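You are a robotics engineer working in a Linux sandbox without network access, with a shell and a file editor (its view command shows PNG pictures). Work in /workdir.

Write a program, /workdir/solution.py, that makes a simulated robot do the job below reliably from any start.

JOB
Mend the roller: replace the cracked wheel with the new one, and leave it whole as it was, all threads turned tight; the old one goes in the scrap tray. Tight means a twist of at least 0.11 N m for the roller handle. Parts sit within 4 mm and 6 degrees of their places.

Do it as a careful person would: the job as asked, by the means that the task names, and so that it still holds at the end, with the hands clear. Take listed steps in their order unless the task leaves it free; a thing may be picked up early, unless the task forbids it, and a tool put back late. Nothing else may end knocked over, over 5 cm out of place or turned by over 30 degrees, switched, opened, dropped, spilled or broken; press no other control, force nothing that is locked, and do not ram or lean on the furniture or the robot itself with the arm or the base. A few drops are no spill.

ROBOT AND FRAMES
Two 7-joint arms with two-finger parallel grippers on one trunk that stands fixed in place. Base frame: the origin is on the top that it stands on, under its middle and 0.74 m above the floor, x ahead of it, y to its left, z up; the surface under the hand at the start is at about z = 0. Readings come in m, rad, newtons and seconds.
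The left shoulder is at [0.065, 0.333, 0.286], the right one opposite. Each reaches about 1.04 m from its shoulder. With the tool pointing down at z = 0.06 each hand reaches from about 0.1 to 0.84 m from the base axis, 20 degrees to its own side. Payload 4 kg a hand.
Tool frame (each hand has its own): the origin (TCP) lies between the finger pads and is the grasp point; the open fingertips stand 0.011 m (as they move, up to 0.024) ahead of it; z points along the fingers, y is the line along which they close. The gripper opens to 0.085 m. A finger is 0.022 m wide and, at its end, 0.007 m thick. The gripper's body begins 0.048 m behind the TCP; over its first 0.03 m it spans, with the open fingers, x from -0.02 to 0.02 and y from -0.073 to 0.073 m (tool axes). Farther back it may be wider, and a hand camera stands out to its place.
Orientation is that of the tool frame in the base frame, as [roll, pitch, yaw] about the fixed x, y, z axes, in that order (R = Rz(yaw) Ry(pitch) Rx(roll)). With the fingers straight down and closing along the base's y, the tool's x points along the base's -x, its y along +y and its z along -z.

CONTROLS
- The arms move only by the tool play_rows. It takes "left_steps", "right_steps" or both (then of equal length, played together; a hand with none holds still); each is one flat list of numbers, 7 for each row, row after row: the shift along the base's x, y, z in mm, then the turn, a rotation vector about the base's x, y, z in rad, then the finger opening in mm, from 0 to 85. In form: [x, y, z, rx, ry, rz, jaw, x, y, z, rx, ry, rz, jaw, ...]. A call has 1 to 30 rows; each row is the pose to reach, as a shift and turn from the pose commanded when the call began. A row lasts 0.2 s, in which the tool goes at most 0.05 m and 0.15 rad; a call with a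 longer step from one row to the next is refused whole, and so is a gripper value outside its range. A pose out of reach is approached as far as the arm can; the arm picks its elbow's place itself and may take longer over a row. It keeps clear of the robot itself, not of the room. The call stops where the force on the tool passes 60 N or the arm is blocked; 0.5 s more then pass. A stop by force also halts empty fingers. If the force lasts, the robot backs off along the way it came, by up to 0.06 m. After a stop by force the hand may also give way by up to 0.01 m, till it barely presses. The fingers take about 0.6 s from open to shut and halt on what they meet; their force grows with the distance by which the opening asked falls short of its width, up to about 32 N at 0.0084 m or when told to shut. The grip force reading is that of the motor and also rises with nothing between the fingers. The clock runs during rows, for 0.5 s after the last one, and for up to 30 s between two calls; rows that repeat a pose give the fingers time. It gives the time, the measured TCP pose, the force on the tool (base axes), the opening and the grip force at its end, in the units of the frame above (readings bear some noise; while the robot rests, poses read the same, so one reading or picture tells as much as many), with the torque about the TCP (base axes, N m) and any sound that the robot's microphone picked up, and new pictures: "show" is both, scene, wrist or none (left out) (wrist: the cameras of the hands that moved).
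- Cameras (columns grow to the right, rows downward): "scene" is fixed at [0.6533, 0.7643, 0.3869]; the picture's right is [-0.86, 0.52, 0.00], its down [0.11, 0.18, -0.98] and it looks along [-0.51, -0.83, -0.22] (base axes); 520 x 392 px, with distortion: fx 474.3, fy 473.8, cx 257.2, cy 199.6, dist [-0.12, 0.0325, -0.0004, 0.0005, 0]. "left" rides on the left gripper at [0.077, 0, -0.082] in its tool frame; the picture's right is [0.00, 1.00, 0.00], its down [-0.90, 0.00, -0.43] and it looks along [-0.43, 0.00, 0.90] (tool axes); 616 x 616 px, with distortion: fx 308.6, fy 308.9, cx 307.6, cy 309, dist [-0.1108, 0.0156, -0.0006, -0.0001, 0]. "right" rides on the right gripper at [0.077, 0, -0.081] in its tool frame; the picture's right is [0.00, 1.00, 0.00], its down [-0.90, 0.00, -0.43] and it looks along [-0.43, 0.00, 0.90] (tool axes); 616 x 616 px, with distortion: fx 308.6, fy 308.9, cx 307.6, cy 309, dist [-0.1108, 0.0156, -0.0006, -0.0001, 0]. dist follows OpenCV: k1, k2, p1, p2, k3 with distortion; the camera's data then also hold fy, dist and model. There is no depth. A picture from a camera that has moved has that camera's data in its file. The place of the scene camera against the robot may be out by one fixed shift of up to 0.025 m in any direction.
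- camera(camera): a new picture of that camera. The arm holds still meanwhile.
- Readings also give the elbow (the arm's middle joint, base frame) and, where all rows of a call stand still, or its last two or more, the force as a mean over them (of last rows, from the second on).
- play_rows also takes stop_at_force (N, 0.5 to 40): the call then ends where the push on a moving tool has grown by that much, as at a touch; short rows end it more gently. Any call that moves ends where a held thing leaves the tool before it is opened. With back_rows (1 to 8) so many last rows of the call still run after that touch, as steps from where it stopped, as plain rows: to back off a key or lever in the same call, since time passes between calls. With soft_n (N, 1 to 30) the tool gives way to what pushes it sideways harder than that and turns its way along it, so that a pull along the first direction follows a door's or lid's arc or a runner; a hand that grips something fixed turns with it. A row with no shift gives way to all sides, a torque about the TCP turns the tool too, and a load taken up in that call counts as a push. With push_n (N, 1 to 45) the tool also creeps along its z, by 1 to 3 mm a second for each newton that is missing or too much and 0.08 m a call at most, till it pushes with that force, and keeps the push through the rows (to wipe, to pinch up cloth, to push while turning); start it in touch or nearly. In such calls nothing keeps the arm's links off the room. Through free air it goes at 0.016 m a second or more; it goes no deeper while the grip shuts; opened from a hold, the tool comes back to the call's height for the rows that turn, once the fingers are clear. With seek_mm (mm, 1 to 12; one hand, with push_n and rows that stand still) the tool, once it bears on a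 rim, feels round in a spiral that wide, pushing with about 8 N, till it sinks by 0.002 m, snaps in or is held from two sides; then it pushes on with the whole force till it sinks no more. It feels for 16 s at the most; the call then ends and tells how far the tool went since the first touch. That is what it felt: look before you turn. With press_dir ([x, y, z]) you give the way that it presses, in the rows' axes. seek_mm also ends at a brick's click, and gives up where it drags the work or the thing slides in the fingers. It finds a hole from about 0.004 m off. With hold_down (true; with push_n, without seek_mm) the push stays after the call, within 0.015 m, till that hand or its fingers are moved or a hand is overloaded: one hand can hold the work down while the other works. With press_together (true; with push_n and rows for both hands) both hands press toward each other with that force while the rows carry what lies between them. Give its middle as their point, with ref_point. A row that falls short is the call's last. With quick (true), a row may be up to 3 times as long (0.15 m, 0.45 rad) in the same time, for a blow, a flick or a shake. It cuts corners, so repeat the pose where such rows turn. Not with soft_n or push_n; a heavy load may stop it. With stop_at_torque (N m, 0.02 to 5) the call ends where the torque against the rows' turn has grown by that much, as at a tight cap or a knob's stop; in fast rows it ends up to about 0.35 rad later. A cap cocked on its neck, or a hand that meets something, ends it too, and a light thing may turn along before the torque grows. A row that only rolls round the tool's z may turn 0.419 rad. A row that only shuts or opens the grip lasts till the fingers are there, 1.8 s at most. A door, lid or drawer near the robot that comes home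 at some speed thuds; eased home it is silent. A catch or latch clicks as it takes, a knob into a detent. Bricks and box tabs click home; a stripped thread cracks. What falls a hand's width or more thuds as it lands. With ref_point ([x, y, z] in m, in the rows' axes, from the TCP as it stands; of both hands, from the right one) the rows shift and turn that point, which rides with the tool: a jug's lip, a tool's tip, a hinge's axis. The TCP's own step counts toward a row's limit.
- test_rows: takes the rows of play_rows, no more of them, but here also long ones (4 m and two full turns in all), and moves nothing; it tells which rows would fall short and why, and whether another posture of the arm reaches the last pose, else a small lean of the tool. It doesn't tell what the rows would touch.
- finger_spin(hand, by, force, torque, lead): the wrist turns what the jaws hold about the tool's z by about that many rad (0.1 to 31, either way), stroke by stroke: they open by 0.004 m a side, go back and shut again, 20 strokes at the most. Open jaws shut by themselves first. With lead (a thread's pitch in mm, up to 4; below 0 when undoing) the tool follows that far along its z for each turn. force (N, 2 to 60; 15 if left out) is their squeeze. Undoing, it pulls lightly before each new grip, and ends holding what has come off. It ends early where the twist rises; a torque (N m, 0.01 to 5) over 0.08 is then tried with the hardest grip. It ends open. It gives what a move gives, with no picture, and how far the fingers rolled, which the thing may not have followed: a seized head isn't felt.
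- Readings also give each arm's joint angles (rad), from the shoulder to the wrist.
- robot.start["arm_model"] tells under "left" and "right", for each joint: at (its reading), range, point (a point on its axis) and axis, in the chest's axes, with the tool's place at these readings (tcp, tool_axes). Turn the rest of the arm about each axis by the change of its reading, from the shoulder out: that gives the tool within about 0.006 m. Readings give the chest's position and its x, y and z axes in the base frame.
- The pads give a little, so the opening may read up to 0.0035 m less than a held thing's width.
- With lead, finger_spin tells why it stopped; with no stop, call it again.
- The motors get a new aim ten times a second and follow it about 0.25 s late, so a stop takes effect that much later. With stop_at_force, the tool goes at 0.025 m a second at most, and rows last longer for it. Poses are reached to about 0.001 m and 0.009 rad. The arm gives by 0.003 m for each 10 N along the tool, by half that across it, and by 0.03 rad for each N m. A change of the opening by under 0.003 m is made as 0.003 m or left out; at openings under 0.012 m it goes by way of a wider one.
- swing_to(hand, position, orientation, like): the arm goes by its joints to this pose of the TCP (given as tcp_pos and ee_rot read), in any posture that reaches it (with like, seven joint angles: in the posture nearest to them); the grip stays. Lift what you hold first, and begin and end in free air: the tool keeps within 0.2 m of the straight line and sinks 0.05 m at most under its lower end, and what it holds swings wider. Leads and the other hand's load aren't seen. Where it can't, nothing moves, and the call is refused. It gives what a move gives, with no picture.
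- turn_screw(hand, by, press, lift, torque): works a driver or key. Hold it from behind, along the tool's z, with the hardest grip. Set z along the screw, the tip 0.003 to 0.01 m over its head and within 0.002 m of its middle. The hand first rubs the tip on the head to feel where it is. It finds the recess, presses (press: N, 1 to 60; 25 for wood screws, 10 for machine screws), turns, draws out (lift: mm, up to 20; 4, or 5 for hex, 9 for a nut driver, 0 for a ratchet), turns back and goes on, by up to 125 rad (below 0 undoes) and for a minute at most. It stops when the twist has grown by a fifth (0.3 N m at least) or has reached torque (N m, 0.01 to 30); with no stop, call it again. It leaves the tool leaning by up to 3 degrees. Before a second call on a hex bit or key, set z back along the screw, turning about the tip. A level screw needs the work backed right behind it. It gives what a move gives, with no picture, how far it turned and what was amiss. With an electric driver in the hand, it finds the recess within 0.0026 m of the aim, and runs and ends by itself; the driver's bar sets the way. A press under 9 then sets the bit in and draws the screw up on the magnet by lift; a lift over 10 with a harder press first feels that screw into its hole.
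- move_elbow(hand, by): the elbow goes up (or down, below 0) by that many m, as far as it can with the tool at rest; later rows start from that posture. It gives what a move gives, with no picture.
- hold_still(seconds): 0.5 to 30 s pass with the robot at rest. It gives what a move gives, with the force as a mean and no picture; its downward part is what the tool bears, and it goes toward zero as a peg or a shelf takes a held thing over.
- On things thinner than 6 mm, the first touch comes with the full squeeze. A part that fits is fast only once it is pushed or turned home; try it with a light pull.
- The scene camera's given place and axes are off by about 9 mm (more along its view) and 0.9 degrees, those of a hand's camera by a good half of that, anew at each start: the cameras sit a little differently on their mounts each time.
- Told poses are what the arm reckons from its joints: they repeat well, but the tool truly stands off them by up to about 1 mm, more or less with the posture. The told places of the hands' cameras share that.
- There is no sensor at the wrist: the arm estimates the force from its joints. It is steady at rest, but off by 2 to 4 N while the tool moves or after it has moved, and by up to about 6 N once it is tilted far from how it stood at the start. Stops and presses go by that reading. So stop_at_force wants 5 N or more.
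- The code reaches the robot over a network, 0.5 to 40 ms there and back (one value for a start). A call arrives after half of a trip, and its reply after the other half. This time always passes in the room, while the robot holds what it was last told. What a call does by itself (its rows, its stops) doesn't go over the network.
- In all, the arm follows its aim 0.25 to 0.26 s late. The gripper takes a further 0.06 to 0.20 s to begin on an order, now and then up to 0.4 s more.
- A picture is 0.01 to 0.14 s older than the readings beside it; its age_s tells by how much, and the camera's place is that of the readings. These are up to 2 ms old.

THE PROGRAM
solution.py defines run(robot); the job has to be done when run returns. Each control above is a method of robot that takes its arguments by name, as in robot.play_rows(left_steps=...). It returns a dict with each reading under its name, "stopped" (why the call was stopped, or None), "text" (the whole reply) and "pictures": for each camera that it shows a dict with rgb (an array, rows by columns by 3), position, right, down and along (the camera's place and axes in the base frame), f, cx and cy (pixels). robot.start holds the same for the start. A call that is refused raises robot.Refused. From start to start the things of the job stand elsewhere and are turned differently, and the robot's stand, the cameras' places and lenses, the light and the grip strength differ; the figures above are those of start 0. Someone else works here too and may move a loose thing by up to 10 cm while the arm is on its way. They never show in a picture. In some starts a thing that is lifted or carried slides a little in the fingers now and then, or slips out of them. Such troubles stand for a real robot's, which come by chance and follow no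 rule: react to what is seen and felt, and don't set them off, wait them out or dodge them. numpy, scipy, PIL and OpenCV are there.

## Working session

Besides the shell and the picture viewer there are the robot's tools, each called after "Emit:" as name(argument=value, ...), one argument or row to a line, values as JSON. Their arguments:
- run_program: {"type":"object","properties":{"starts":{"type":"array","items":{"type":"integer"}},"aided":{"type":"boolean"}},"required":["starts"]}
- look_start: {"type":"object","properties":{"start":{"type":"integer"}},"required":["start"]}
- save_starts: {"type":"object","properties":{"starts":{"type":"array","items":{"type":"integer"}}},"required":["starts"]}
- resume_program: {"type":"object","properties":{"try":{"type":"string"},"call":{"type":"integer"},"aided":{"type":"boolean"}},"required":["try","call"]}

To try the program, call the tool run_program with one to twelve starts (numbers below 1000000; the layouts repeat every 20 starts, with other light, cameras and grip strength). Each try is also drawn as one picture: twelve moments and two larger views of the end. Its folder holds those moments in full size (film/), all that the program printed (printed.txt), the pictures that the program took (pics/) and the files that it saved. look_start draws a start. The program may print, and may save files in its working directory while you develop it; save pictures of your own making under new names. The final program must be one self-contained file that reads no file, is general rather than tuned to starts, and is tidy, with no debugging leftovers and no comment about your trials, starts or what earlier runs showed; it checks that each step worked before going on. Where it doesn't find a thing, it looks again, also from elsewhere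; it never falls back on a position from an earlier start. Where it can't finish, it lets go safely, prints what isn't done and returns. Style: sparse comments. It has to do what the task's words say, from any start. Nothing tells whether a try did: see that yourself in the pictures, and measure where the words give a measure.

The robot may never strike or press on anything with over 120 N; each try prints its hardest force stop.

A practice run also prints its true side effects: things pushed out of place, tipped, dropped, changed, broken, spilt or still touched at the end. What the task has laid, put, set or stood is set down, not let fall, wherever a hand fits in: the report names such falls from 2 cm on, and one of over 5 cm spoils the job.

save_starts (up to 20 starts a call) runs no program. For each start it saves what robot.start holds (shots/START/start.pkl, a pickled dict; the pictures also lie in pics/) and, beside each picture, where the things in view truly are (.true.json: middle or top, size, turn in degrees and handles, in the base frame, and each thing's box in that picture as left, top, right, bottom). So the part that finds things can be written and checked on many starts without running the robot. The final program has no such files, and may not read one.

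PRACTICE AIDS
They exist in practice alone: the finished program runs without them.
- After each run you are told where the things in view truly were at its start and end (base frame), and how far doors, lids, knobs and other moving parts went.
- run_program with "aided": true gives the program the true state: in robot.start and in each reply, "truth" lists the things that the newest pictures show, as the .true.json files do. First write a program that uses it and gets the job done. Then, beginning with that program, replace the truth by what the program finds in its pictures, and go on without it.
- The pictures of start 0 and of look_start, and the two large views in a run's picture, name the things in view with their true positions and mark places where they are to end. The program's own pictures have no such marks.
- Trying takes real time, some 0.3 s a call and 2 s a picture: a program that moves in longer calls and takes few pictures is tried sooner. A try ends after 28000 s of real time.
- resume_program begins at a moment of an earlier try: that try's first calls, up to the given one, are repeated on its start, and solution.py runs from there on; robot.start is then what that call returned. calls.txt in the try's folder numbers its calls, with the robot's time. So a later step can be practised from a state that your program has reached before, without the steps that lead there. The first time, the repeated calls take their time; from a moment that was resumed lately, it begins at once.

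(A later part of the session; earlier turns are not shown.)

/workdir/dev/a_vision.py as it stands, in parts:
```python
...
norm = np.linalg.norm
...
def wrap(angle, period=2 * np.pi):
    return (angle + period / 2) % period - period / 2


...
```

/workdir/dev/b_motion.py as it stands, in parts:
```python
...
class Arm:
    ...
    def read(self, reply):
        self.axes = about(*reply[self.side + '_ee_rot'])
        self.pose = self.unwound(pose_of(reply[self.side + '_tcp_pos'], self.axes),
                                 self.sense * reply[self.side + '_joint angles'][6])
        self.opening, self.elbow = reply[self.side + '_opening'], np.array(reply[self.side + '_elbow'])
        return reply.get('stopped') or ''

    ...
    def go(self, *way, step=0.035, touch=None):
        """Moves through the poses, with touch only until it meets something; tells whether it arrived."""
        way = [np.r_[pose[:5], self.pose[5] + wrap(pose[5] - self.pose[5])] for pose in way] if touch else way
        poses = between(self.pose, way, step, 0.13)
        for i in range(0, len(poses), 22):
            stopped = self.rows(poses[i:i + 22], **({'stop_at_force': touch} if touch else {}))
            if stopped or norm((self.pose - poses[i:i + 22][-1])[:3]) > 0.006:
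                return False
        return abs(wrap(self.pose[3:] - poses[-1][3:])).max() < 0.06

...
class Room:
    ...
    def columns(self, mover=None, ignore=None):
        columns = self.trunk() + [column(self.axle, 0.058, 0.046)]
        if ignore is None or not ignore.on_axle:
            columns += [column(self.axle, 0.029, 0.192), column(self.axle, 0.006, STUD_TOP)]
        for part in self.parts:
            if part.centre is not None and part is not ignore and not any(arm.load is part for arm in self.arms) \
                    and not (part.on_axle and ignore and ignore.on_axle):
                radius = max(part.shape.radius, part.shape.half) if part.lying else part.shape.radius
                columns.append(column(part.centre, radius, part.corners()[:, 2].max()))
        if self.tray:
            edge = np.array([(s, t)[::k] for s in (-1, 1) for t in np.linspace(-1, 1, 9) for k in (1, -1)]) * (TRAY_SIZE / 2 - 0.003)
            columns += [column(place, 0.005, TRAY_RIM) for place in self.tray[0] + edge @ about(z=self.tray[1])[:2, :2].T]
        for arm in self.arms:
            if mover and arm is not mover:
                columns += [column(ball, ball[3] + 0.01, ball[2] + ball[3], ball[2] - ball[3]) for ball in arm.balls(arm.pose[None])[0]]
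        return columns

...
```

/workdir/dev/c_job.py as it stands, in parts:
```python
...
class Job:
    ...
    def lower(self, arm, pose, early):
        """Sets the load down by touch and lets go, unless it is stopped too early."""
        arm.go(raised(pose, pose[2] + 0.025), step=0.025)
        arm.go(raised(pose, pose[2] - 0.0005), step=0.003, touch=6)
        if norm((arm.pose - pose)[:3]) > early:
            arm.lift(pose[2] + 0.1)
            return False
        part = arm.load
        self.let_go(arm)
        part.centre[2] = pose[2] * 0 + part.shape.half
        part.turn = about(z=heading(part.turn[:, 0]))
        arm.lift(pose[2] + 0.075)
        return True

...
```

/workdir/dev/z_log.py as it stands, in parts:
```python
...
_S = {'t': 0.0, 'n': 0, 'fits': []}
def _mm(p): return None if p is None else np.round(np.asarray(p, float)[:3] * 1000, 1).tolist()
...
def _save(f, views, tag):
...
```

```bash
                self.let_go(arm)
            elif arm.jaw == 0:
                arm.set_jaw(0.085)
            arm.lift(0.3)
            if self.room.axle is not None and apart(arm.pose, self.room.axle) < 0.15:
                self.use(self.other(arm), self.room.axle)


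def run(robot):
    job = Job(robot)
    try:
        job.mend()
    except (Failed, Astray, robot.Refused) as trouble:
        print(f'Stopped: {trouble}. Not done: {"; ".join(job.left_to_do)}.')
    else:
        print('The roller is mended and the cracked wheel lies in the scrap tray.')
    job.withdraw()
E
python3 - <<'E'
s=open('/workdir/dev/a_vision.py').read()
s=s.replace("import cv2\n","import itertools\n\nimport cv2\n",1)
a=s.index("def find_tray")
s=s[:a]+'''def tray_likeness(slopes, yaw):
    axes = about(z=yaw)[:2, :2]
    local, sides = np.moveaxis(np.mgrid[-45:46, -45:46] * CELL, 0, -1) @ axes, []
    for k in (0, 1):
        edge = 0
        for gx, gy, seen in slopes:
            across, along = (abs(gx * float(axes[0, i]) + gy * float(axes[1, i])) for i in (k, 1 - k))
            edge = edge + cv2.dilate(np.clip((across - 2 * along) / 0.06, 0, 1), np.ones((2, 2))) * seen
        edge = edge / np.maximum(sum(seen for _, _, seen in slopes), 1)
        for sign in (1, -1):
            rim, beyond = ((abs(sign * local[..., k] - TRAY_SIZE[k] / 2 - out) < 0.002)
                           & (abs(local[..., 1 - k]) < TRAY_SIZE[1 - k] / 2 - 0.012) for out in (-0.002, 0.018))
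            sides.append(mean_over(edge, rim / rim.sum() - 0.5 * beyond / beyond.sum()))
    return (np.mean(sides, 0) + np.min(sides, 0)) / 2


def find_tray(views, near, within):
    """Middle and yaw of the tray, by its four straight rims; None if the views do not show it."""
    low, high = (np.clip(((near[:2] + s * (within + 0.1) - GRID[0, 0]) / CELL).astype(int), 0, None) for s in (-1, 1))
    grid, slopes = GRID[low[0]:high[0], low[1]:high[1]], []
    for view in views:
        shade, seen = view.flat(np.log(view.rgb.mean(2) + 25), TRAY_RIM - 0.002, grid)
        slopes.append((cv2.Sobel(shade, -1, 0, 1) / 8, cv2.Sobel(shade, -1, 1, 0) / 8, seen))
    best, found = 0.45, None
    for yaw in rad(np.arange(0, 180, 6)):
        score = tray_likeness(slopes, yaw) * (norm(grid - near[:2], axis=2) < within)
        if score.max() > best:
            best, found = score.max(), (grid[np.unravel_index(score.argmax(), score.shape)], yaw)
    return found
'''
s=s.replace('''        level = cv2.GaussianBlur(np.log(self.rgb + 25), (0, 0), 1.3)
        slope = np.hypot(cv2.Sobel(level, -1, 1, 0), cv2.Sobel(level, -1, 0, 1)).max(2) / 8''','''        shade = cv2.GaussianBlur(np.log(self.rgb + 25), (0, 0), 1.3)
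        slope = np.hypot(cv2.Sobel(shade, -1, 1, 0), cv2.Sobel(shade, -1, 0, 1)).max(2) / 8''')
s=s.replace("(mean_over(seen, band) > 0.7) / 0.17","(mean_over(seen, band) > 0.7) / 0.29")
open('/workdir/dev/a_vision.py','w').write(s)
E
cat > dev/z_log.py <<'E'


# ---- development logging ----
import time as _time, traceback as _tb
_S = {'t': 0.0, 'n': 0, 'fits': []}
def _mm(p): return None if p is None else np.round(np.asarray(p, float)[:3] * 1000, 1).tolist()
def _ps(p): return '%s %s' % (_mm(p), np.round(np.degrees(p[3:]), 1).tolist())
def _log(*a): print('%6.1f' % _S['t'], *a)
def _wrap(cls, name, after=None, before=None):
    f = getattr(cls, name)
    def g(self, *a, **k):
        if before: before(self, *a, **k)
        r = f(self, *a, **k)
        if after: after(self, r, *a, **k)
        return r
    setattr(cls, name, g)
def _read(self, r, reply):
    _S['t'] = reply['time']; self._q = reply[self.side + '_joint angles']; self._f = reply[self.side + '_ft_force']
    short = [l for l in reply.get('text', '').split('\n') if 'short' in l or 'rolled' in l or 'sound' in l or 'heard' in l]
    if r or short: _log('  !', self.side[0], r, short, _ps(self.pose), 'o=%.1f' % (self.opening * 1000), 'f', self._f)
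_wrap(Arm, 'read', _read)
_wrap(Arm, 'reach', lambda s, r, o, *a, **k: _log('  reach', s.side[0], len(o), 'NONE' if r is None else 'c=%.2f %s q=%s' % (r[0], _ps(s.pose), np.round(s._q, 1).tolist())))
_wrap(Arm, 'allowed', lambda s, r, w: r or _log('  not allowed', _ps(w[3]), s.robot.test_rows(**s.steps(between(s.pose, w, 0.4, 0.7)))['text'][:200].replace('\n', ' ')))
_wrap(Arm, 'set_jaw', lambda s, r, o: o or _log('  grip %.1f' % (s.opening * 1000), _ps(s.pose)))
for _n in ('park', 'scrap', 'mount', 'screw_on', 'recover', 'search', 'thread', 'set_down', 'drop_off', 'measure_roller', 'withdraw', 'calibrate'):
    _wrap(Job, _n, before=lambda s, *a, _n=_n, **k: _log(_n.upper(), [getattr(x, 'name', None) or getattr(x, 'side', '') for x in a]))
def _save(f, views, tag):
    ims = []
    for v in views[:3]:
        pts, _ = outline(f.shape, v, f.centre, f.turn); U = v.pixels(f.centre + pts @ f.turn.T, f.mount)
        c = np.clip(v.pixels(f.centre, f.mount).astype(int) - 110, 0, 616 - 220)
        im = v.lens['rgb'].copy()[c[1]:c[1] + 220, c[0]:c[0] + 220].copy()
        for u in (U - c)[::2]: cv2.circle(im, tuple(np.round(u).astype(int).tolist()), 0, (0, 255, 0), -1)
        cv2.putText(im, '%d %s %.2f' % (_S['t'], tag, f.quality), (2, 12), 0, 0.42, (255, 255, 0), 1)
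        ims.append(im)
    _S['fits'].append(ims[0])
def _fit(tag):
    def after(s, f, part, views, *a, **k):
        _log('  fit', tag, part.name, len(views), _mm(f.centre), 'yaw %.1f tilt %.1f q=%.2f' % (np.degrees(wrap(f.yaw, SPIKE_STEP)), np.degrees(f.tilt), f.quality)); _save(f, views, tag)
    return after
_wrap(Job, 'fit_resting', _fit('rest')); _wrap(Job, 'fit_on_axle', _fit('axle'))
_init = Fit.__init__
def _finit(self, shape, views, *a, **k):
    _init(self, shape, views, *a, **k); _S['last'] = (self, views)
Fit.__init__ = _finit
def _grip(s, r, arm, view):
    f, v = _S['last']; p = arm.load
    _log('  in hand', p.name, r, _mm(p.offset), 'axis', np.round(np.degrees(p.attitude[:2, 2]), 1).tolist(), 'yaw %.1f q=%.2f' % (np.degrees(wrap(heading(p.attitude[:, 0]), SPIKE_STEP)), f.quality)); _save(f, v, 'hand')
_wrap(Job, 'check_grip', _grip)
_wrap(Job, 'measure_roller', lambda s, r: _log('  roller', r, s.main.side, _mm(s.handle.centre), np.round(s.main.camera.mount * [1e3, 1e3, 1e3, 100, 100, 100], 2).tolist(), 'q=%.2f' % _S['last'][0].quality if 'last' in _S else ''))
_wrap(Job, 'read_stack', lambda s, r: _log('  stack yaw %.1f cracked %.3f q=%.2f' % (np.degrees(s.yaw), r.seat, _S['last'][0].quality)))
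_wrap(Job, 'let_go', lambda s, r, arm: _log('  let go', _ps(arm.pose)))
_ft = find_tray
def find_tray(v, n, w):
    r = _ft(v, n, w); _log('  tray', len(v), r and (_mm(r[0]), round(np.degrees(r[1])))); return r
_wrap(Room, 'learn', lambda s, r, v: _S.__setitem__('room', s))
_run = run
def run(robot):
    t = _time.process_time()
    try: _run(robot)
    except Exception: print(_tb.format_exc())
    F = _S['fits']
    while len(F) % 8: F.append(np.zeros((220, 220, 3), np.uint8))
    if F: cv2.imwrite('fits.png', np.vstack([np.hstack(F[i:i + 8]) for i in range(0, len(F), 8)])[:, :, ::-1])
    if 'room' in _S:
        R = _S['room']; cv2.imwrite('room.png', np.uint8(np.dstack([R.open * 90, np.clip(R.space * 2000, 0, 255), R.bare * 120]))[::-1, ::-1])
    print('END sim %.0f cpu %.0f' % (_S['t'], _time.process_time() - t)); print('\n' * 0, end='')
E
cat > dev/build.sh <<'E'
#!/bin/sh
cd /workdir
if [ "$1" = final ]; then cat dev/a_vision.py dev/b_motion.py dev/c_job.py > solution.py; else cat dev/a_vision.py dev/b_motion.py dev/c_job.py dev/z_log.py $1 > solution.py; fi
python3 -m py_compile solution.py && wc -l solution.py
E
chmod +x dev/build.sh; dev/build.sh; python3 -m pyflakes solution.py 2>&1 | head
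```

```text
1374 solution.py
python3.13: No module named pyflakes
```

```bash
cd /workdir; python3 - <<'E'
s=open('dev/z_log.py').read()
s=s.replace("""np.degrees(f.tilt), f.quality)); _save(f, views, tag)""","""np.degrees(f.tilt), f.quality), _true(f.centre)); _save(f, views, tag)""")
s=s.replace("""f.quality)); _save(f, v, 'hand')""","""f.quality), _true(f.centre), _mm(f.centre)); _save(f, v, 'hand')""")
s=s.replace("""_run = run
def run(robot):
    t = _time.process_time()
    try: _run(robot)""","""def _true(c):
    T = [t for t in _S.get('truth', []) if 'centre' in t and 'axle' not in t['name']]
    if not T: return ''
    t = min(T, key=lambda t: norm(np.array(t['centre']) - c))
    return '| T %s %s %.0f %.0f' % (t['name'][:7], _mm(t['centre']), wrap(t['yaw'], 36), t['tilt'])
class _Robot:
    def __init__(s, r): s._r = r
    def __getattr__(s, k): return getattr(s._r, k)
    def camera(s, **k):
        r = s._r.camera(**k); _S['truth'] = r.get('truth', []); _S['n'] += 1; return r
_run = run
def run(robot):
    t = _time.process_time()
    try: _run(_Robot(robot))""")
s=s.replace("print('END sim %.0f cpu %.0f' % (_S['t'], _time.process_time() - t)); print('\\n' * 0, end='')","print('END sim %.0f cpu %.0f pics %d' % (_S['t'], _time.process_time() - t, _S['n']))")
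open('dev/z_log.py','w').write(s)
s=open('dev/b_motion.py').read()
s=s.replace("        way = [np.r_[pose[:5], self.pose[5] + wrap(pose[5] - self.pose[5])] for pose in way] if touch else way\n","")
open('dev/b_motion.py','w').write(s)
s=open('dev/c_job.py').read()
s=s.replace("pose[2] * 0 + part.shape.half","part.shape.half")
open('dev/c_job.py','w').write(s)
E
dev/build.sh
```

```text
1383 solution.py
```

Emit:
run_program(
  starts=[3],
  aided=true,
)

```text
start 3: the program ran to its end; ended at 604 s after 422 calls; force stops 0; side effects: none; picture: runs/007_start3/film.png
truly, at the start (base frame, m): wheel middle [0.198, -0.05, 0.09], turned -90.0 degrees; spacer middle [0.198, -0.05, 0.102], turned -90.0 degrees; wheel middle [0.198, -0.05, 0.114], turned -90.0 degrees; spacer middle [0.198, -0.05, 0.126], turned -90.0 degrees; wheel middle [0.24, -0.167, 0.006], turned 152.0 degrees; spacer middle [0.198, -0.05, 0.149], turned -90.0 degrees; wheel middle [0.198, -0.05, 0.161], turned -90.0 degrees; spacer middle [0.198, -0.05, 0.173], turned -90.0 degrees; wheel middle [0.198, -0.05, 0.185], turned -90.0 degrees; roller handle middle [0.198, -0.05, 0.229], turned -90.0 degrees; cracked wheel middle [0.198, -0.05, 0.138], turned -90.0 degrees; scrap tray top [0.218, 0.17, 0.004], turned -90.0 degrees; dough roller axle middle [0.198, -0.05, 0.107], turned -90.0 degrees; scrap tray middle [0.218, 0.17, 0.013], turned -90.0 degrees; leaflet middle [0.542, -0.335, 0.133], turned -99.0 degrees
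truly, at the end (base frame, m): wheel middle [0.198, -0.05, 0.09], turned -88.0 degrees; spacer middle [0.198, -0.05, 0.102], turned -88.0 degrees; wheel middle [0.198, -0.05, 0.114], turned -88.0 degrees; spacer middle [0.198, -0.05, 0.126], turned -88.0 degrees; wheel middle [0.198, -0.05, 0.138], turned 128.0 degrees; spacer middle [0.198, -0.05, 0.15], turned -84.0 degrees; wheel middle [0.36, -0.212, 0.006], turned -90.0 degrees; spacer middle [0.361, 0.013, 0.006], turned -34.0 degrees; wheel middle [0.104, -0.181, 0.006], turned -96.0 degrees; roller handle middle [0.36, -0.099, 0.035], turned -143.0 degrees; cracked wheel middle [0.22, 0.168, 0.01], turned 174.0 degrees; scrap tray top [0.218, 0.17, 0.004], turned -90.0 degrees
 [0.1, -0.0, -40.0] q=[1.7, 0.3, 0.6, 1.7, -0.2, 1.2, -0.3]
 596.9   reach l 36 c=0.12 [197.6, -49.7, 260.1] [-0.1, -0.2, -120.1] q=[1.5, 0.3, 0.3, 1.7, -0.1, 1.2, 1.0]
 597.6   fit axle spacer 2 [197.3, -48.4, 155.0] yaw 1.9 tilt 0.2 q=0.43 | T spacer [198.0, -50.0, 150.0] -12 0
 597.6   fit axle spacer 2 [197.4, -48.4, 155.5] yaw 3.1 tilt 0.1 q=0.45 | T spacer [198.0, -50.0, 150.0] -12 0
 597.6   fit axle spacer 2 [197.3, -48.5, 157.5] yaw -1.3 tilt 0.1 q=0.50 | T spacer [198.0, -50.0, 150.0] -12 0
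 597.6   fit axle spacer 2 [197.1, -48.6, 158.7] yaw -0.4 tilt 0.2 q=0.51 | T spacer [198.0, -50.0, 150.0] -12 0
 597.6   fit axle spacer 2 [197.1, -48.7, 159.3] yaw 0.7 tilt 0.2 q=0.50 | T spacer [198.0, -50.0, 150.0] -12 0
 597.6   fit axle spacer 2 [196.9, -49.0, 160.3] yaw 0.9 tilt 0.1 q=0.45 | T spacer [198.0, -50.0, 150.0] -12 0
 597.6   fit axle spacer 2 [196.9, -49.2, 160.8] yaw -0.2 tilt 0.1 q=0.42 | T spacer [198.0, -50.0, 150.0] -12 0
 597.6   fit axle spacer 2 [198.0, -48.9, 173.1] yaw -0.5 tilt 0.1 q=0.08 | T spacer [198.0, -50.0, 150.0] -12 0
 597.6   fit axle spacer 2 [196.9, -46.7, 180.0] yaw -0.4 tilt 0.1 q=0.12 | T spacer [198.0, -50.0, 150.0] -12 0
 597.6   fit axle spacer 2 [196.5, -47.5, 183.6] yaw -0.1 tilt 0.0 q=0.10 | T spacer [198.0, -50.0, 150.0] -12 0
 597.6   fit axle spacer 2 [196.6, -47.8, 185.0] yaw 0.4 tilt 0.1 q=0.08 | T spacer [198.0, -50.0, 150.0] -12 0
 597.6   fit axle spacer 2 [196.6, -48.2, 186.5] yaw 0.1 tilt 0.1 q=0.05 | T spacer [198.0, -50.0, 150.0] -12 0
 597.6   fit axle spacer 2 [200.4, -48.9, 195.0] yaw 0.1 tilt 0.0 q=0.05 | T spacer [198.0, -50.0, 150.0] -12 0
 597.6   fit axle spacer 2 [196.7, -48.6, 201.5] yaw 0.0 tilt 0.0 q=0.00 | T spacer [198.0, -50.0, 150.0] -12 0
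 597.6   fit axle spacer 2 [196.7, -48.6, 205.5] yaw 0.0 tilt 0.0 q=0.00 | T spacer [198.0, -50.0, 150.0] -12 0
 597.6   fit axle spacer 2 [196.7, -48.6, 209.5] yaw 0.0 tilt 0.0 q=0.00 | T spacer [198.0, -50.0, 150.0] -12 0
 597.6   fit axle spacer 2 [196.6, -48.6, 213.5] yaw 0.0 tilt 0.0 q=0.00 | T spacer [198.0, -50.0, 150.0] -12 0
 597.6   fit axle spacer 2 [193.3, -49.6, 220.3] yaw 0.0 tilt 0.0 q=0.00 | T spacer [198.0, -50.0, 150.0] -12 0
Stopped: the spacer went astray too often. Not done: put on the spacer; put on the wheel; put on the spacer; put on the wheel; screw the handle on tight.
 597.6 WITHDRAW []
 604.1   reach l 114 c=0.67 [475.2, 408.1, 419.7] [-0.1, 0.1, -127.3] q=[0.4, 0.3, 0.9, 1.2, -0.3, 1.7, 2.7]
END sim 604 cpu 40 pics 56
```

```bash
cd /workdir; ls runs/007_start3; cut -c1-190 runs/007_start3/printed.txt | head -190
```

```text
calls.txt
film
film.png
fits.png
pics
printed.txt
room.png
solution.py
   0.0 MEASURE_ROLLER []
   4.5   reach r 114 c=0.89 [478.8, -404.2, 420.2] [-0.2, -0.1, 127.5] q=[0.5, 0.4, 1.1, 1.2, -0.3, 1.8, 2.7]
   7.5   reach l 168 c=0.82 [226.3, -9.9, 361.2] [0.1, 15.1, -119.8] q=[0.6, 0.1, -0.3, 1.6, -0.2, 1.3, 1.2]
  11.1   reach l 54 c=0.07 [214.0, -45.9, 330.5] [0.3, 29.7, -68.3] q=[0.6, -0.1, -0.5, 2.0, -0.1, 0.7, 0.1]
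  15.2   reach l 54 c=0.18 [213.4, -46.0, 304.8] [-0.5, 0.2, -148.2] q=[0.8, 0.3, -0.6, 1.6, 0.2, 1.3, 1.2]
  21.9   reach l 54 c=0.29 [213.9, -46.2, 304.9] [0.0, -0.1, 12.0] q=[1.1, 0.3, -0.1, 1.6, 0.0, 1.3, -1.4]
  25.1   reach l 27 c=0.06 [197.6, -49.4, 270.4] [0.3, -0.0, -28.4] q=[1.0, 0.3, -0.2, 1.7, 0.1, 1.2, -0.8]
  29.2   reach l 27 c=0.12 [196.8, -49.3, 269.6] [-0.1, 25.2, -108.5] q=[0.3, 0.1, -0.7, 2.0, -0.3, 0.8, 1.1]
  33.8   reach l 27 c=0.59 [197.7, -49.3, 280.1] [-0.0, -0.1, -198.4] q=[0.6, 0.4, -0.9, 1.6, 0.3, 1.3, 1.9]
  34.5   roller True left [197.4, -49.2, 229.8] [5.77, -2.59, 2.44, 0.43, 0.44, 0.4] q=0.87
  34.5   stack yaw 17.8 cracked 0.138 q=0.71
  34.5   tray 9 ([220.0, 170.0], 90)
  34.5 SEARCH ['new wheel', '']
  34.5   fit rest new wheel 1 [236.1, -167.3, 5.9] yaw 8.2 tilt 1.3 q=0.69 | T wheel [240.0, -167.0, 6.0] 8 0
  51.4   reach l 174 c=0.17 [263.4, -121.3, 320.8] [0.1, 15.1, -119.9] q=[0.6, 0.4, -0.6, 1.4, 0.0, 1.2, 0.9]
  52.1   fit rest new wheel 2 [237.0, -167.5, 5.9] yaw 7.8 tilt 0.7 q=0.70 | T wheel [240.0, -167.0, 6.0] 8 0
  52.1 PARK ['handle']
  54.6   reach l 20 c=0.04 [196.9, -49.5, 285.3] [-0.1, -0.2, -125.8] q=[0.8, 0.3, -0.6, 1.6, 0.2, 1.3, 0.8]
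  55.3   fit axle handle 1 [197.8, -49.1, 229.6] yaw -0.6 tilt 0.2 q=0.98 | T roller  [198.0, -50.0, 229.0] -18 0
  56.7   reach l 20 c=0.03 [197.6, -48.9, 285.4] [0.0, -0.1, -125.8] q=[0.7, 0.3, -0.6, 1.6, 0.2, 1.3, 0.8]
 120.3   ! l  ['fingers rolled: -12.601'] [197.5, -49.0, 252.9] [-0.5, -0.0, 55.2] o=38.9 f [1.0, -0.1, -0.6]
 122.6   not allowed [197.8, -49.1, 285.6] [0.0, 0.0, -126.0] left hand would fall short: row 7, 8, 9, 10 (row 7: the arm would meet the robot's body; short by 0.0 m and 1.431 rad; another p
 128.5   reach l 20 c=0.31 [198.0, -48.5, 285.9] [0.1, -0.3, -107.8] q=[0.8, 0.3, -0.6, 1.6, 0.2, 1.3, 0.5]
 129.2   fit axle handle 1 [197.7, -49.1, 232.2] yaw 0.2 tilt 0.1 q=0.96 | T roller  [198.0, -50.0, 232.0] -18 0
 131.1   reach l 20 c=0.06 [197.6, -49.9, 287.5] [0.1, 0.2, -126.0] q=[0.7, 0.3, -0.6, 1.6, 0.2, 1.3, 0.8]
 192.0   ! l it has come off its thread and is still held ['fingers rolled: -12.601'] [197.1, -50.4, 260.8] [-0.1, -0.8, 55.3] o=25.7 f [0.4, 1.5, -1.2]
 192.9   grip 25.7 [197.1, -50.4, 260.7] [-0.1, -0.7, 55.3]
 195.0   in hand handle True [1.2, -0.7, 20.8] axis [-0.5, 0.2] yaw 0.0 q=0.98 | T roller  [197.0, -50.0, 257.0] -16 0 [196.9, -48.6, 257.7]
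 195.0 SET_DOWN ['left']
 198.0   reach l 336 c=0.79 [359.6, -99.8, 267.0] [0.0, -0.6, 0.3] q=[0.8, 0.6, -0.2, 1.2, 0.1, 1.4, -1.0]
 204.5   let go [359.3, -98.9, 55.7] [-0.1, -0.4, 0.3]
 206.2 PARK ['wheel']
 209.3   reach l 10 c=0.80 [196.8, -49.2, 246.6] [0.5, 0.1, -54.2] q=[0.9, 0.3, -0.4, 1.7, 0.2, 1.1, -0.4]
 210.1   fit axle wheel 1 [197.0, -48.2, 184.8] yaw -16.5 tilt 0.7 q=0.78 | T wheel [198.0, -50.0, 185.0] -16 0
 211.6   reach l 10 c=0.74 [196.9, -48.1, 246.4] [0.1, -0.0, -52.8] q=[0.9, 0.3, -0.4, 1.7, 0.2, 1.1, -0.5]
 217.7   grip 54.1 [197.6, -48.5, 195.5] [0.1, -0.0, -52.7]
 220.0 SET_DOWN ['left']
 223.1   reach l 1176 c=0.71 [104.5, -178.9, 249.7] [0.2, -0.7, -59.8] q=[1.2, 0.6, -0.5, 1.3, 0.2, 1.3, -0.6]
 230.0   let go [104.1, -179.5, 20.2] [-0.2, -0.8, -60.3]
 231.7 PARK ['spacer']
 234.7   reach l 20 c=0.71 [197.1, -49.0, 247.4] [0.2, 0.1, -54.1] q=[0.9, 0.3, -0.5, 1.7, 0.2, 1.1, -0.4]
 235.4   fit axle spacer 1 [195.0, -45.2, 173.2] yaw 0.1 tilt 0.1 q=0.00 | T spacer [198.0, -50.0, 173.0] -17 0
the spacer is not where it was; looking again
 235.4 RECOVER ['spacer']
 239.1   reach l 36 c=0.01 [196.7, -49.9, 259.7] [0.2, -0.1, -59.7] q=[0.8, 0.3, -0.5, 1.7, 0.2, 1.2, -0.3]
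 243.2   reach l 36 c=0.15 [197.6, -49.2, 258.9] [-0.2, -0.0, -140.0] q=[0.6, 0.4, -0.8, 1.7, 0.3, 1.2, 0.9]
 243.9   fit axle spacer 2 [197.5, -48.9, 174.0] yaw -2.1 tilt 0.3 q=0.51 | T spacer [198.0, -50.0, 173.0] -17 0
 243.9   fit axle spacer 2 [197.5, -49.0, 174.0] yaw -2.4 tilt 0.2 q=0.52 | T spacer [198.0, -50.0, 173.0] -17 0
 243.9   fit axle spacer 2 [197.4, -48.9, 174.3] yaw 1.6 tilt 0.2 q=0.50 | T spacer [198.0, -50.0, 173.0] -17 0
 243.9   fit axle spacer 2 [197.5, -48.9, 183.3] yaw -1.4 tilt 0.3 q=0.48 | T spacer [198.0, -50.0, 173.0] -17 0
 243.9   fit axle spacer 2 [197.4, -49.1, 183.8] yaw -0.8 tilt 0.1 q=0.47 | T spacer [198.0, -50.0, 173.0] -17 0
 243.9   fit axle spacer 2 [197.3, -49.1, 184.0] yaw -0.8 tilt 0.1 q=0.46 | T spacer [198.0, -50.0, 173.0] -17 0
 243.9   fit axle spacer 2 [197.3, -49.2, 184.2] yaw -0.1 tilt 0.2 q=0.44 | T spacer [198.0, -50.0, 173.0] -17 0
 243.9   fit axle spacer 2 [195.1, -51.6, 203.4] yaw -0.0 tilt 0.1 q=0.09 | T spacer [198.0, -50.0, 173.0] -17 0
 243.9   fit axle spacer 2 [195.5, -50.0, 206.7] yaw 0.2 tilt 0.1 q=0.05 | T spacer [198.0, -50.0, 173.0] -17 0
 243.9   fit axle spacer 2 [196.2, -54.7, 210.9] yaw 0.4 tilt 0.1 q=0.00 | T spacer [198.0, -50.0, 173.0] -17 0
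 243.9   fit axle spacer 2 [194.8, -48.6, 212.8] yaw -0.1 tilt 0.0 q=0.03 | T spacer [198.0, -50.0, 173.0] -17 0
 243.9   fit axle spacer 2 [197.7, -45.5, 220.3] yaw -0.1 tilt 0.0 q=0.00 | T spacer [198.0, -50.0, 173.0] -17 0
 243.9 PARK ['spacer']
 245.6   reach l 20 c=0.71 [197.5, -48.7, 247.4] [-0.1, -0.0, -144.1] q=[0.6, 0.4, -0.8, 1.7, 0.3, 1.2, 1.0]
 246.3   fit axle spacer 1 [198.0, -48.9, 173.1] yaw -0.1 tilt 0.1 q=0.61 | T spacer [198.0, -50.0, 173.0] -17 0
 247.8   reach l 20 c=0.74 [197.8, -49.1, 246.6] [-0.1, -0.0, -144.1] q=[0.6, 0.4, -0.8, 1.7, 0.3, 1.2, 1.0]
 254.1   grip 24.1 [197.7, -49.2, 193.5] [0.2, 0.4, -144.1]
 257.1 SET_DOWN ['left']
 260.5   reach l 1176 c=0.79 [359.8, 13.7, 250.2] [0.1, 0.1, -89.7] q=[0.4, 0.4, -0.5, 1.6, 0.2, 1.2, 0.5]
 267.3   let go [360.8, 13.4, 26.3] [0.2, 0.4, -89.6]
 269.0 PARK ['wheel']
 272.0   reach l 10 c=0.93 [197.5, -49.3, 247.3] [-0.1, -0.3, -90.5] q=[0.8, 0.4, -0.6, 1.7, 0.2, 1.2, 0.1]
 272.7   fit axle wheel 1 [197.5, -48.5, 161.1] yaw -16.8 tilt 0.8 q=0.86 | T wheel [198.0, -50.0, 162.0] -17 0
 274.2   reach l 10 c=0.95 [197.4, -48.3, 246.9] [0.0, -0.1, -88.7] q=[0.8, 0.3, -0.6, 1.7, 0.2, 1.2, 0.1]
 280.5   grip 54.1 [198.1, -48.7, 172.5] [-0.2, 0.2, -88.7]
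 283.8 SET_DOWN ['left']
 287.3   reach l 1176 c=1.01 [359.6, -210.4, 250.8] [0.1, -0.6, -90.2] q=[0.9, 0.9, -0.5, 0.8, 0.4, 1.6, 0.3]
 294.2   let go [360.1, -210.2, 20.1] [-0.0, -0.6, -89.7]
 295.9 PARK ['spacer']
 299.2   reach l 20 c=0.88 [197.6, -49.1, 246.8] [0.0, -0.0, -89.8] q=[0.8, 0.3, -0.6, 1.7, 0.2, 1.2, 0.1]
 300.0   fit axle spacer 1 [197.3, -48.6, 149.5] yaw 0.5 tilt 0.1 q=0.80 | T spacer [198.0, -50.0, 150.0] -17 0
 301.4   reach l 20 c=0.90 [196.8, -48.4, 246.7] [0.0, -0.0, -89.9] q=[0.8, 0.3, -0.6, 1.7, 0.2, 1.2, 0.1]
 307.9   grip 22.8 [197.6, -48.6, 170.4] [0.2, 0.3, -89.8]
 311.6 SET_DOWN ['left']
 315.0   reach l 1176 c=1.08 [392.3, 126.6, 249.2] [0.3, -0.2, -89.9] q=[0.2, 0.3, -0.5, 1.7, 0.2, 1.1, 0.9]
 321.7   let go [392.6, 125.7, 26.4] [-0.1, 0.4, -89.8]
 323.4 SCRAP ['cracked wheel']
 327.6   reach l 10 c=0.98 [193.5, -45.0, 247.1] [-0.0, 31.8, -54.3] q=[0.6, 0.0, -0.9, 2.2, 0.6, 0.5, -1.0]
 328.4   fit axle cracked wheel 1 [197.9, -49.4, 137.5] yaw -17.1 tilt 0.4 q=0.70 | T cracked [198.0, -50.0, 138.0] -17 0
 329.8   reach l 10 c=0.92 [194.1, -44.6, 247.3] [-0.1, 31.8, -52.9] q=[0.6, 0.0, -0.9, 2.2, 0.6, 0.5, -1.0]
 336.2   grip 54.5 [194.6, -44.8, 146.9] [-0.0, 32.2, -53.3]
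 340.5 DROP_OFF ['left']
 343.4   reach l 168 c=0.04 [193.3, 216.6, 281.0] [-0.3, 14.8, -60.0] q=[1.0, -0.5, 0.3, 2.3, 0.1, 1.1, 0.2]
 344.1   tray 1 ([220.0, 168.0], 90)
 348.9   reach l 540 c=2.43 [224.0, 169.9, 249.3] [0.1, 24.1, -150.0] q=[2.3, -0.6, 1.4, 2.1, 0.2, 1.2, 1.6]
 349.6   tray 1 None
 356.2   let go [224.0, 171.0, 27.6] [-0.3, 24.0, -149.9]
 358.4   fit rest cracked wheel 1 [220.6, 169.2, 9.7] yaw -6.1 tilt 0.2 q=0.52 | T cracked [220.0, 168.0, 10.0] -6 0
 358.4 MOUNT ['new wheel']
 361.5   reach r 114 c=0.80 [310.0, -536.0, 419.4] [0.3, 0.1, 97.4] q=[0.6, 0.0, 1.3, 1.5, 0.0, 1.6, 2.4]
 363.9   not allowed [237.0, -167.5, 96.4] [0.0, 0.0, -100.2] left hand would fall short: row 3, 4, 5 (row 3: joint 1 at its end (1 is at the shoulder); short by 0.153 m and 0.436 rad; anoth
 363.9   not allowed [237.0, -167.5, 96.4] [0.0, 0.0, -64.2] left hand would fall short: row 4, 5, 6, 7 (row 4: joint 1 at its end (1 is at the shoulder); short by 0.063 m and 0.297 rad; ano
 371.0   reach l 50 c=0.59 [237.1, -167.1, 97.5] [-0.1, 0.1, -27.8] q=[1.8, 1.0, 1.1, 1.5, -0.9, 1.2, -0.0]
 371.7   fit rest new wheel 1 [238.1, -166.3, 5.5] yaw 7.4 tilt 2.0 q=0.63 | T wheel [240.0, -167.0, 6.0] 8 0
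 373.4   reach l 50 c=0.42 [237.7, -166.7, 96.0] [-0.1, 0.1, -28.7] q=[1.8, 1.0, 1.1, 1.5, -0.9, 1.2, -0.0]
 379.9   grip 54.5 [237.8, -166.3, 21.3] [-0.0, -0.3, -28.6]
 381.0 THREAD ['new wheel']
 384.2   reach l 10 c=0.92 [169.3, -9.2, 248.0] [-0.2, -2.4, -54.3] q=[2.2, 0.4, 1.4, 1.9, -0.4, 1.3, 0.2]
 384.9   in hand new wheel True [-0.6, -0.1, 17.3] axis [-0.2, 0.3] yaw -0.2 q=0.75 | T wheel [170.0, -10.0, 232.0] -18 2 [168.6, -8.1, 230.7]
 384.9   fit axle spacer 1 [196.7, -48.8, 125.7] yaw -0.1 tilt 0.4 q=0.82 | T spacer [198.0, -50.0, 126.0] -17 0
 386.5   reach l 10 c=0.92 [196.5, -49.2, 248.9] [-0.6, -0.3, -54.4] q=[2.1, 0.5, 1.3, 1.7, -0.5, 1.3, 0.3]
 394.0   let go [197.6, -49.7, 162.3] [-0.7, 0.1, -54.3]
 397.1   reach l 36 c=0.01 [197.8, -49.8, 259.5] [0.1, -0.3, -59.6] q=[2.1, 0.5, 1.3, 1.7, -0.5, 1.3, 0.3]
 401.2   reach l 36 c=0.15 [196.4, -49.4, 260.1] [0.1, -0.1, -140.3] q=[1.9, 0.3, 0.9, 1.7, -0.3, 1.2, 1.5]
 401.9   fit axle new wheel 2 [197.2, -48.5, 137.5] yaw 16.7 tilt 0.5 q=0.64 | T wheel [198.0, -49.0, 138.0] 17 0
 401.9   fit axle new wheel 2 [197.2, -48.6, 137.6] yaw 16.7 tilt 0.5 q=0.66 | T wheel [198.0, -49.0, 138.0] 17 0
 401.9   fit axle new wheel 2 [197.2, -48.6, 137.7] yaw 16.7 tilt 0.5 q=0.67 | T wheel [198.0, -49.0, 138.0] 17 0
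 401.9   fit axle new wheel 2 [197.2, -48.6, 137.9] yaw 16.6 tilt 0.5 q=0.67 | T wheel [198.0, -49.0, 138.0] 17 0
 401.9   fit axle new wheel 2 [197.8, -47.7, 140.6] yaw 12.7 tilt 1.2 q=0.37 | T wheel [198.0, -49.0, 138.0] 17 0
 401.9   fit axle new wheel 2 [197.1, -48.8, 149.8] yaw -12.3 tilt 0.7 q=0.27 | T wheel [198.0, -49.0, 138.0] 17 0
 401.9   fit axle new wheel 2 [197.7, -47.8, 152.6] yaw -0.4 tilt 0.8 q=0.23 | T wheel [198.0, -49.0, 138.0] 17 0
 401.9   fit axle new wheel 2 [195.1, -50.0, 161.0] yaw -3.1 tilt 0.1 q=0.18 | T wheel [198.0, -49.0, 138.0] 17 0
 401.9   fit axle new wheel 2 [196.5, -46.5, 159.3] yaw -8.4 tilt 0.3 q=0.17 | T wheel [198.0, -49.0, 138.0] 17 0
 401.9   fit axle new wheel 2 [195.2, -48.0, 165.4] yaw -8.8 tilt 0.2 q=0.15 | T wheel [198.0, -49.0, 138.0] 17 0
 401.9   fit axle new wheel 2 [196.0, -48.0, 174.1] yaw 17.9 tilt 0.2 q=0.08 | T wheel [198.0, -49.0, 138.0] 17 0
 401.9   fit axle new wheel 2 [195.6, -48.7, 175.1] yaw 17.7 tilt 0.2 q=0.11 | T wheel [198.0, -49.0, 138.0] 17 0
 401.9   fit axle new wheel 2 [197.2, -47.8, 178.3] yaw 12.1 tilt 0.7 q=0.11 | T wheel [198.0, -49.0, 138.0] 17 0
 401.9   fit axle new wheel 2 [197.5, -48.2, 183.8] yaw 17.6 tilt 0.7 q=0.11 | T wheel [198.0, -49.0, 138.0] 17 0
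 401.9   fit axle new wheel 2 [197.2, -47.8, 196.7] yaw 5.8 tilt 0.1 q=0.11 | T wheel [198.0, -49.0, 138.0] 17 0
 401.9   fit axle new wheel 2 [196.8, -47.3, 198.9] yaw 7.2 tilt 1.2 q=0.09 | T wheel [198.0, -49.0, 138.0] 17 0
 401.9   fit axle new wheel 2 [197.3, -46.4, 203.1] yaw 6.2 tilt 0.2 q=0.11 | T wheel [198.0, -49.0, 138.0] 17 0
 401.9   fit axle new wheel 2 [197.3, -47.2, 202.1] yaw 5.5 tilt 0.9 q=0.10 | T wheel [198.0, -49.0, 138.0] 17 0
 401.9   fit axle new wheel 2 [197.3, -47.2, 202.6] yaw 5.1 tilt 0.7 q=0.10 | T wheel [198.0, -49.0, 138.0] 17 0
 401.9   fit axle new wheel 2 [192.2, -47.8, 211.7] yaw 6.2 tilt 0.3 q=0.00 | T wheel [198.0, -49.0, 138.0] 17 0
 401.9   fit axle new wheel 2 [195.6, -46.3, 213.0] yaw -0.7 tilt 0.0 q=0.11 | T wheel [198.0, -49.0, 138.0] 17 0
 401.9 MOUNT ['spacer']
 409.9   reach l 100 c=0.09 [392.8, 126.7, 100.7] [0.1, -0.0, -89.9] q=[1.2, 0.6, 0.9, 2.0, -0.7, 0.8, 1.7]
 410.6   fit rest spacer 1 [392.2, 125.3, 6.0] yaw -0.6 tilt 0.2 q=0.78 | T spacer [393.0, 125.0, 6.0] -17 0
 412.3   reach l 100 c=0.02 [392.9, 124.5, 101.0] [0.1, 0.1, -89.9] q=[1.2, 0.6, 0.9, 2.0, -0.7, 0.8, 1.7]
 418.7   grip 22.8 [392.7, 125.3, 25.6] [-0.1, -0.1, -90.4]
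 419.8 THREAD ['spacer']
 423.4   reach l 20 c=0.86 [196.0, 2.4, 251.3] [-0.3, 0.2, -89.8] q=[2.1, 0.3, 1.2, 1.9, -0.3, 1.2, 0.8]
 424.1   in hand spacer True [-0.1, -0.0, 20.0] axis [4.9, 0.3] yaw 0.1 q=0.61 | T spacer [197.0, 1.0, 232.0] -17 0 [196.3, 2.5, 231.4]
 424.1   fit axle new wheel 1 [197.2, -48.5, 137.4] yaw 16.6 tilt 0.3 q=0.78 | T wheel [198.0, -49.0, 138.0] 17 0
 425.7   reach l 20 c=0.98 [197.6, -46.7, 251.8] [-0.7, 4.7, -89.9] q=[2.0, 0.4, 1.2, 1.8, -0.4, 1.2, 0.8]
 434.0   let go [198.0, -47.6, 170.2] [-0.4, 4.4, -89.9]
 437.1   reach l 36 c=0.01 [196.9, -49.5, 259.6] [-0.1, 0.1, -80.2] q=[2.1, 0.4, 1.2, 1.7, -0.4, 1.3, 0.7]
 441.2   reach l 36 c=0.16 [197.6, -49.2, 260.5] [-0.0, 0.3, 0.3] q=[2.2, 0.7, 1.6, 1.7, -0.7, 1.5, -0.5]
 441.9   fit axle spacer 2 [197.0, -48.7, 156.8] yaw 0.8 tilt 0.1 q=0.47 | T spacer [198.0, -50.0, 150.0] -17 0
 441.9   fit axle spacer 2 [197.2, -49.0, 158.5] yaw 2.6 tilt 0.1 q=0.51 | T spacer [198.0, -50.0, 150.0] -17 0
 441.9   fit axle spacer 2 [197.2, -49.1, 158.8] yaw -1.0 tilt 0.0 q=0.52 | T spacer [198.0, -50.0, 150.0] -17 0
 441.9   fit axle spacer 2 [197.3, -49.2, 159.0] yaw -0.9 tilt 0.1 q=0.50 | T spacer [198.0, -50.0, 150.0] -17 0
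 441.9   fit axle spacer 2 [197.3, -49.3, 159.5] yaw -0.0 tilt 0.0 q=0.55 | T spacer [198.0, -50.0, 150.0] -17 0
 441.9   fit axle spacer 2 [197.4, -49.4, 160.0] yaw -1.8 tilt 0.1 q=0.49 | T spacer [198.0, -50.0, 150.0] -17 0
 441.9   fit axle spacer 2 [197.4, -49.6, 160.8] yaw -1.4 tilt 0.1 q=0.50 | T spacer [198.0, -50.0, 150.0] -17 0
 441.9   fit axle spacer 2 [200.8, -48.3, 177.3] yaw 0.5 tilt 0.1 q=0.10 | T spacer [198.0, -50.0, 150.0] -17 0
 441.9   fit axle spacer 2 [199.8, -47.4, 177.1] yaw 0.3 tilt 0.1 q=0.09 | T spacer [198.0, -50.0, 150.0] -17 0
 441.9   fit axle spacer 2 [198.6, -47.9, 180.2] yaw 0.3 tilt 0.1 q=0.06 | T spacer [198.0, -50.0, 150.0] -17 0
 441.9   fit axle spacer 2 [197.0, -48.1, 189.5] yaw 0.0 tilt 0.0 q=0.00 | T spacer [198.0, -50.0, 150.0] -17 0
 441.9   fit axle spacer 2 [197.5, -47.4, 193.1] yaw 0.0 tilt 0.0 q=0.00 | T spacer [198.0, -50.0, 150.0] -17 0
 441.9   fit axle spacer 2 [195.2, -45.2, 201.1] yaw 0.1 tilt 0.0 q=0.00 | T spacer [198.0, -50.0, 150.0] -17 0
 441.9   fit axle spacer 2 [196.4, -45.6, 203.2] yaw 0.3 tilt 0.0 q=0.00 | T spacer [198.0, -50.0, 150.0] -17 0
 441.9   fit axle spacer 2 [198.5, -45.1, 205.8] yaw 0.1 tilt 0.1 q=0.00 | T spacer [198.0, -50.0, 150.0] -17 0
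 441.9   fit axle spacer 2 [200.5, -45.6, 209.3] yaw 0.3 tilt 0.1 q=0.00 | T spacer [198.0, -50.0, 150.0] -17 0
 441.9   fit axle spacer 2 [201.1, -47.5, 211.7] yaw 0.1 tilt 0.1 q=0.00 | T spacer [198.0, -50.0, 150.0] -17 0
 441.9   fit axle spacer 2 [194.1, -52.2, 219.0] yaw 0.1 tilt 0.1 q=0.00 | T spacer [198.0, -50.0, 150.0] -17 0
 441.9 PARK ['spacer']
 446.9   reach l 20 c=0.76 [197.1, -50.3, 247.1] [-0.0, -0.0, -35.9] q=[1.7, 0.3, 0.6, 1.7, -0.2, 1.2, -0.4]
 447.6   fit axle spacer 1 [197.2, -49.3, 159.5] yaw 0.2 tilt 0.1 q=0.53 | T spacer [198.0, -50.0, 150.0] -17 0
 449.0   reach l 20 c=0.71 [197.4, -48.6, 246.7] [-0.1, -0.0, -35.9] q=[1.7, 0.3, 0.6, 1.7, -0.2, 1.1, -0.4]
 454.9   grip 9.9 [197.4, -49.6, 180.1] [-0.0, -0.0, -35.9]
the spacer was not gripped squarely; looking again
 456.2 RECOVER ['spacer']
 461.0   reach l 36 c=0.01 [197.5, -48.5, 260.2] [-0.0, -0.1, -40.0] q=[1.7, 0.3, 0.6, 1.7, -0.2, 1.2, -0.3]
 465.1   reach l 36 c=0.12 [197.5, -49.8, 260.3] [0.2, -0.1, -120.1] q=[1.5, 0.3, 0.3, 1.7, -0.1, 1.2, 1.0]
 465.8   fit axle spacer 2 [197.0, -48.8, 156.3] yaw 0.9 tilt 0.1 q=0.42 | T spacer [198.0, -50.0, 150.0] -17 0
 465.8   fit axle spacer 2 [197.1, -48.9, 157.0] yaw 1.6 tilt 0.2 q=0.50 | T spacer [198.0, -50.0, 150.0] -17 0
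 465.8   fit axle spacer 2 [197.1, -49.0, 158.5] yaw -0.3 tilt 0.1 q=0.56 | T spacer [198.0, -50.0, 150.0] -17 0
 465.8   fit axle spacer 2 [197.2, -49.1, 159.2] yaw -0.5 tilt 0.1 q=0.53 | T spacer [198.0, -50.0, 150.0] -17 0
 465.8   fit axle spacer 2 [197.1, -49.2, 159.4] yaw -1.1 tilt 0.1 q=0.50 | T spacer [198.0, -50.0, 150.0] -17 0
 465.8   fit axle spacer 2 [197.1, -49.3, 159.8] yaw -0.1 tilt 0.1 q=0.51 | T spacer [198.0, -50.0, 150.0] -17 0
 465.8   fit axle spacer 2 [197.1, -49.3, 160.2] yaw -0.7 tilt 0.0 q=0.49 | T spacer [198.0, -50.0, 150.0] -17 0
 465.8   fit axle spacer 2 [197.1, -49.5, 160.9] yaw -1.0 tilt 0.2 q=0.49 | T spacer [198.0, -50.0, 150.0] -17 0
 465.8   fit axle spacer 2 [196.5, -50.3, 178.9] yaw 0.2 tilt 0.1 q=0.09 | T spacer [198.0, -50.0, 150.0] -17 0
 465.8   fit axle spacer 2 [196.9, -48.7, 184.6] yaw -0.2 tilt 0.1 q=0.12 | T spacer [198.0, -50.0, 150.0] -17 0
 465.8   fit axle spacer 2 [197.1, -49.2, 186.5] yaw 0.2 tilt 0.0 q=0.08 | T spacer [198.0, -50.0, 150.0] -17 0
 465.8   fit axle spacer 2 [200.3, -47.1, 193.3] yaw -0.2 tilt 0.1 q=0.00 | T spacer [198.0, -50.0, 150.0] -17 0
 465.8   fit axle spacer 2 [201.0, -48.1, 196.0] yaw 0.1 tilt 0.1 q=0.00 | T spacer [198.0, -50.0, 150.0] -17 0
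 465.8   fit axle spacer 2 [202.0, -48.6, 199.0] yaw 0.1 tilt 0.1 q=0.00 | T spacer [198.0, -50.0, 150.0] -17 0
 465.8   fit axle spacer 2 [197.1, -49.3, 205.5] yaw 0.0 tilt 0.0 q=0.00 | T spacer [198.0, -50.0, 150.0] -17 0
 465.8   fit axle spacer 2 [197.1, -49.3, 209.5] yaw 0.0 tilt 0.0 q=0.00 | T spacer [198.0, -50.0, 150.0] -17 0
 465.8   fit axle spacer 2 [197.1, -49.4, 213.5] yaw 0.0 tilt 0.0 q=0.00 | T spacer [198.0, -50.0, 150.0] -17 0
 465.8   fit axle spacer 2 [195.0, -47.5, 220.9] yaw -0.0 tilt 0.0 q=0.02 | T spacer [198.0, -50.0, 150.0] -17 0
 465.8 MOUNT ['spacer']
```

```bash
cd /workdir; python3 - <<'E'
import cv2,numpy as np
im=cv2.imread('runs/007_start3/fits.png'); T=[im[r*220:(r+1)*220,c*220:(c+1)*220] for r in range(im.shape[0]//220) for c in range(8)]
sel=[1,3,4,5,6,7,9,19,20,21,22,23,24,25,26,27,28,49,50,52]
T=[cv2.resize(T[i][:200,10:210],(300,300),interpolation=cv2.INTER_CUBIC) for i in sel]
cv2.imwrite('tmp/m.png',np.vstack([np.hstack(T[i:i+5]) for i in range(0,20,5)]))
E
grep -n "not allowed" runs/007_start3/printed.txt | head -3
```

```text
22: 122.6   not allowed [197.8, -49.1, 285.6] [0.0, 0.0, -126.0] left hand would fall short: row 7, 8, 9, 10 (row 7: the arm would meet the robot's body; short by 0.0 m and 1.431 rad; another posture of the arm reaches the last pose)
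97: 363.9   not allowed [237.0, -167.5, 96.4] [0.0, 0.0, -100.2] left hand would fall short: row 3, 4, 5 (row 3: joint 1 at its end (1 is at the shoulder); short by 0.153 m and 0.436 rad; another posture of the arm reaches the last pose)
98: 363.9   not allowed [237.0, -167.5, 96.4] [0.0, 0.0, -64.2] left hand would fall short: row 4, 5, 6, 7 (row 4: joint 1 at its end (1 is at the shoulder); short by 0.063 m and 0.297 rad; another posture of the arm reaches the last pose)
```

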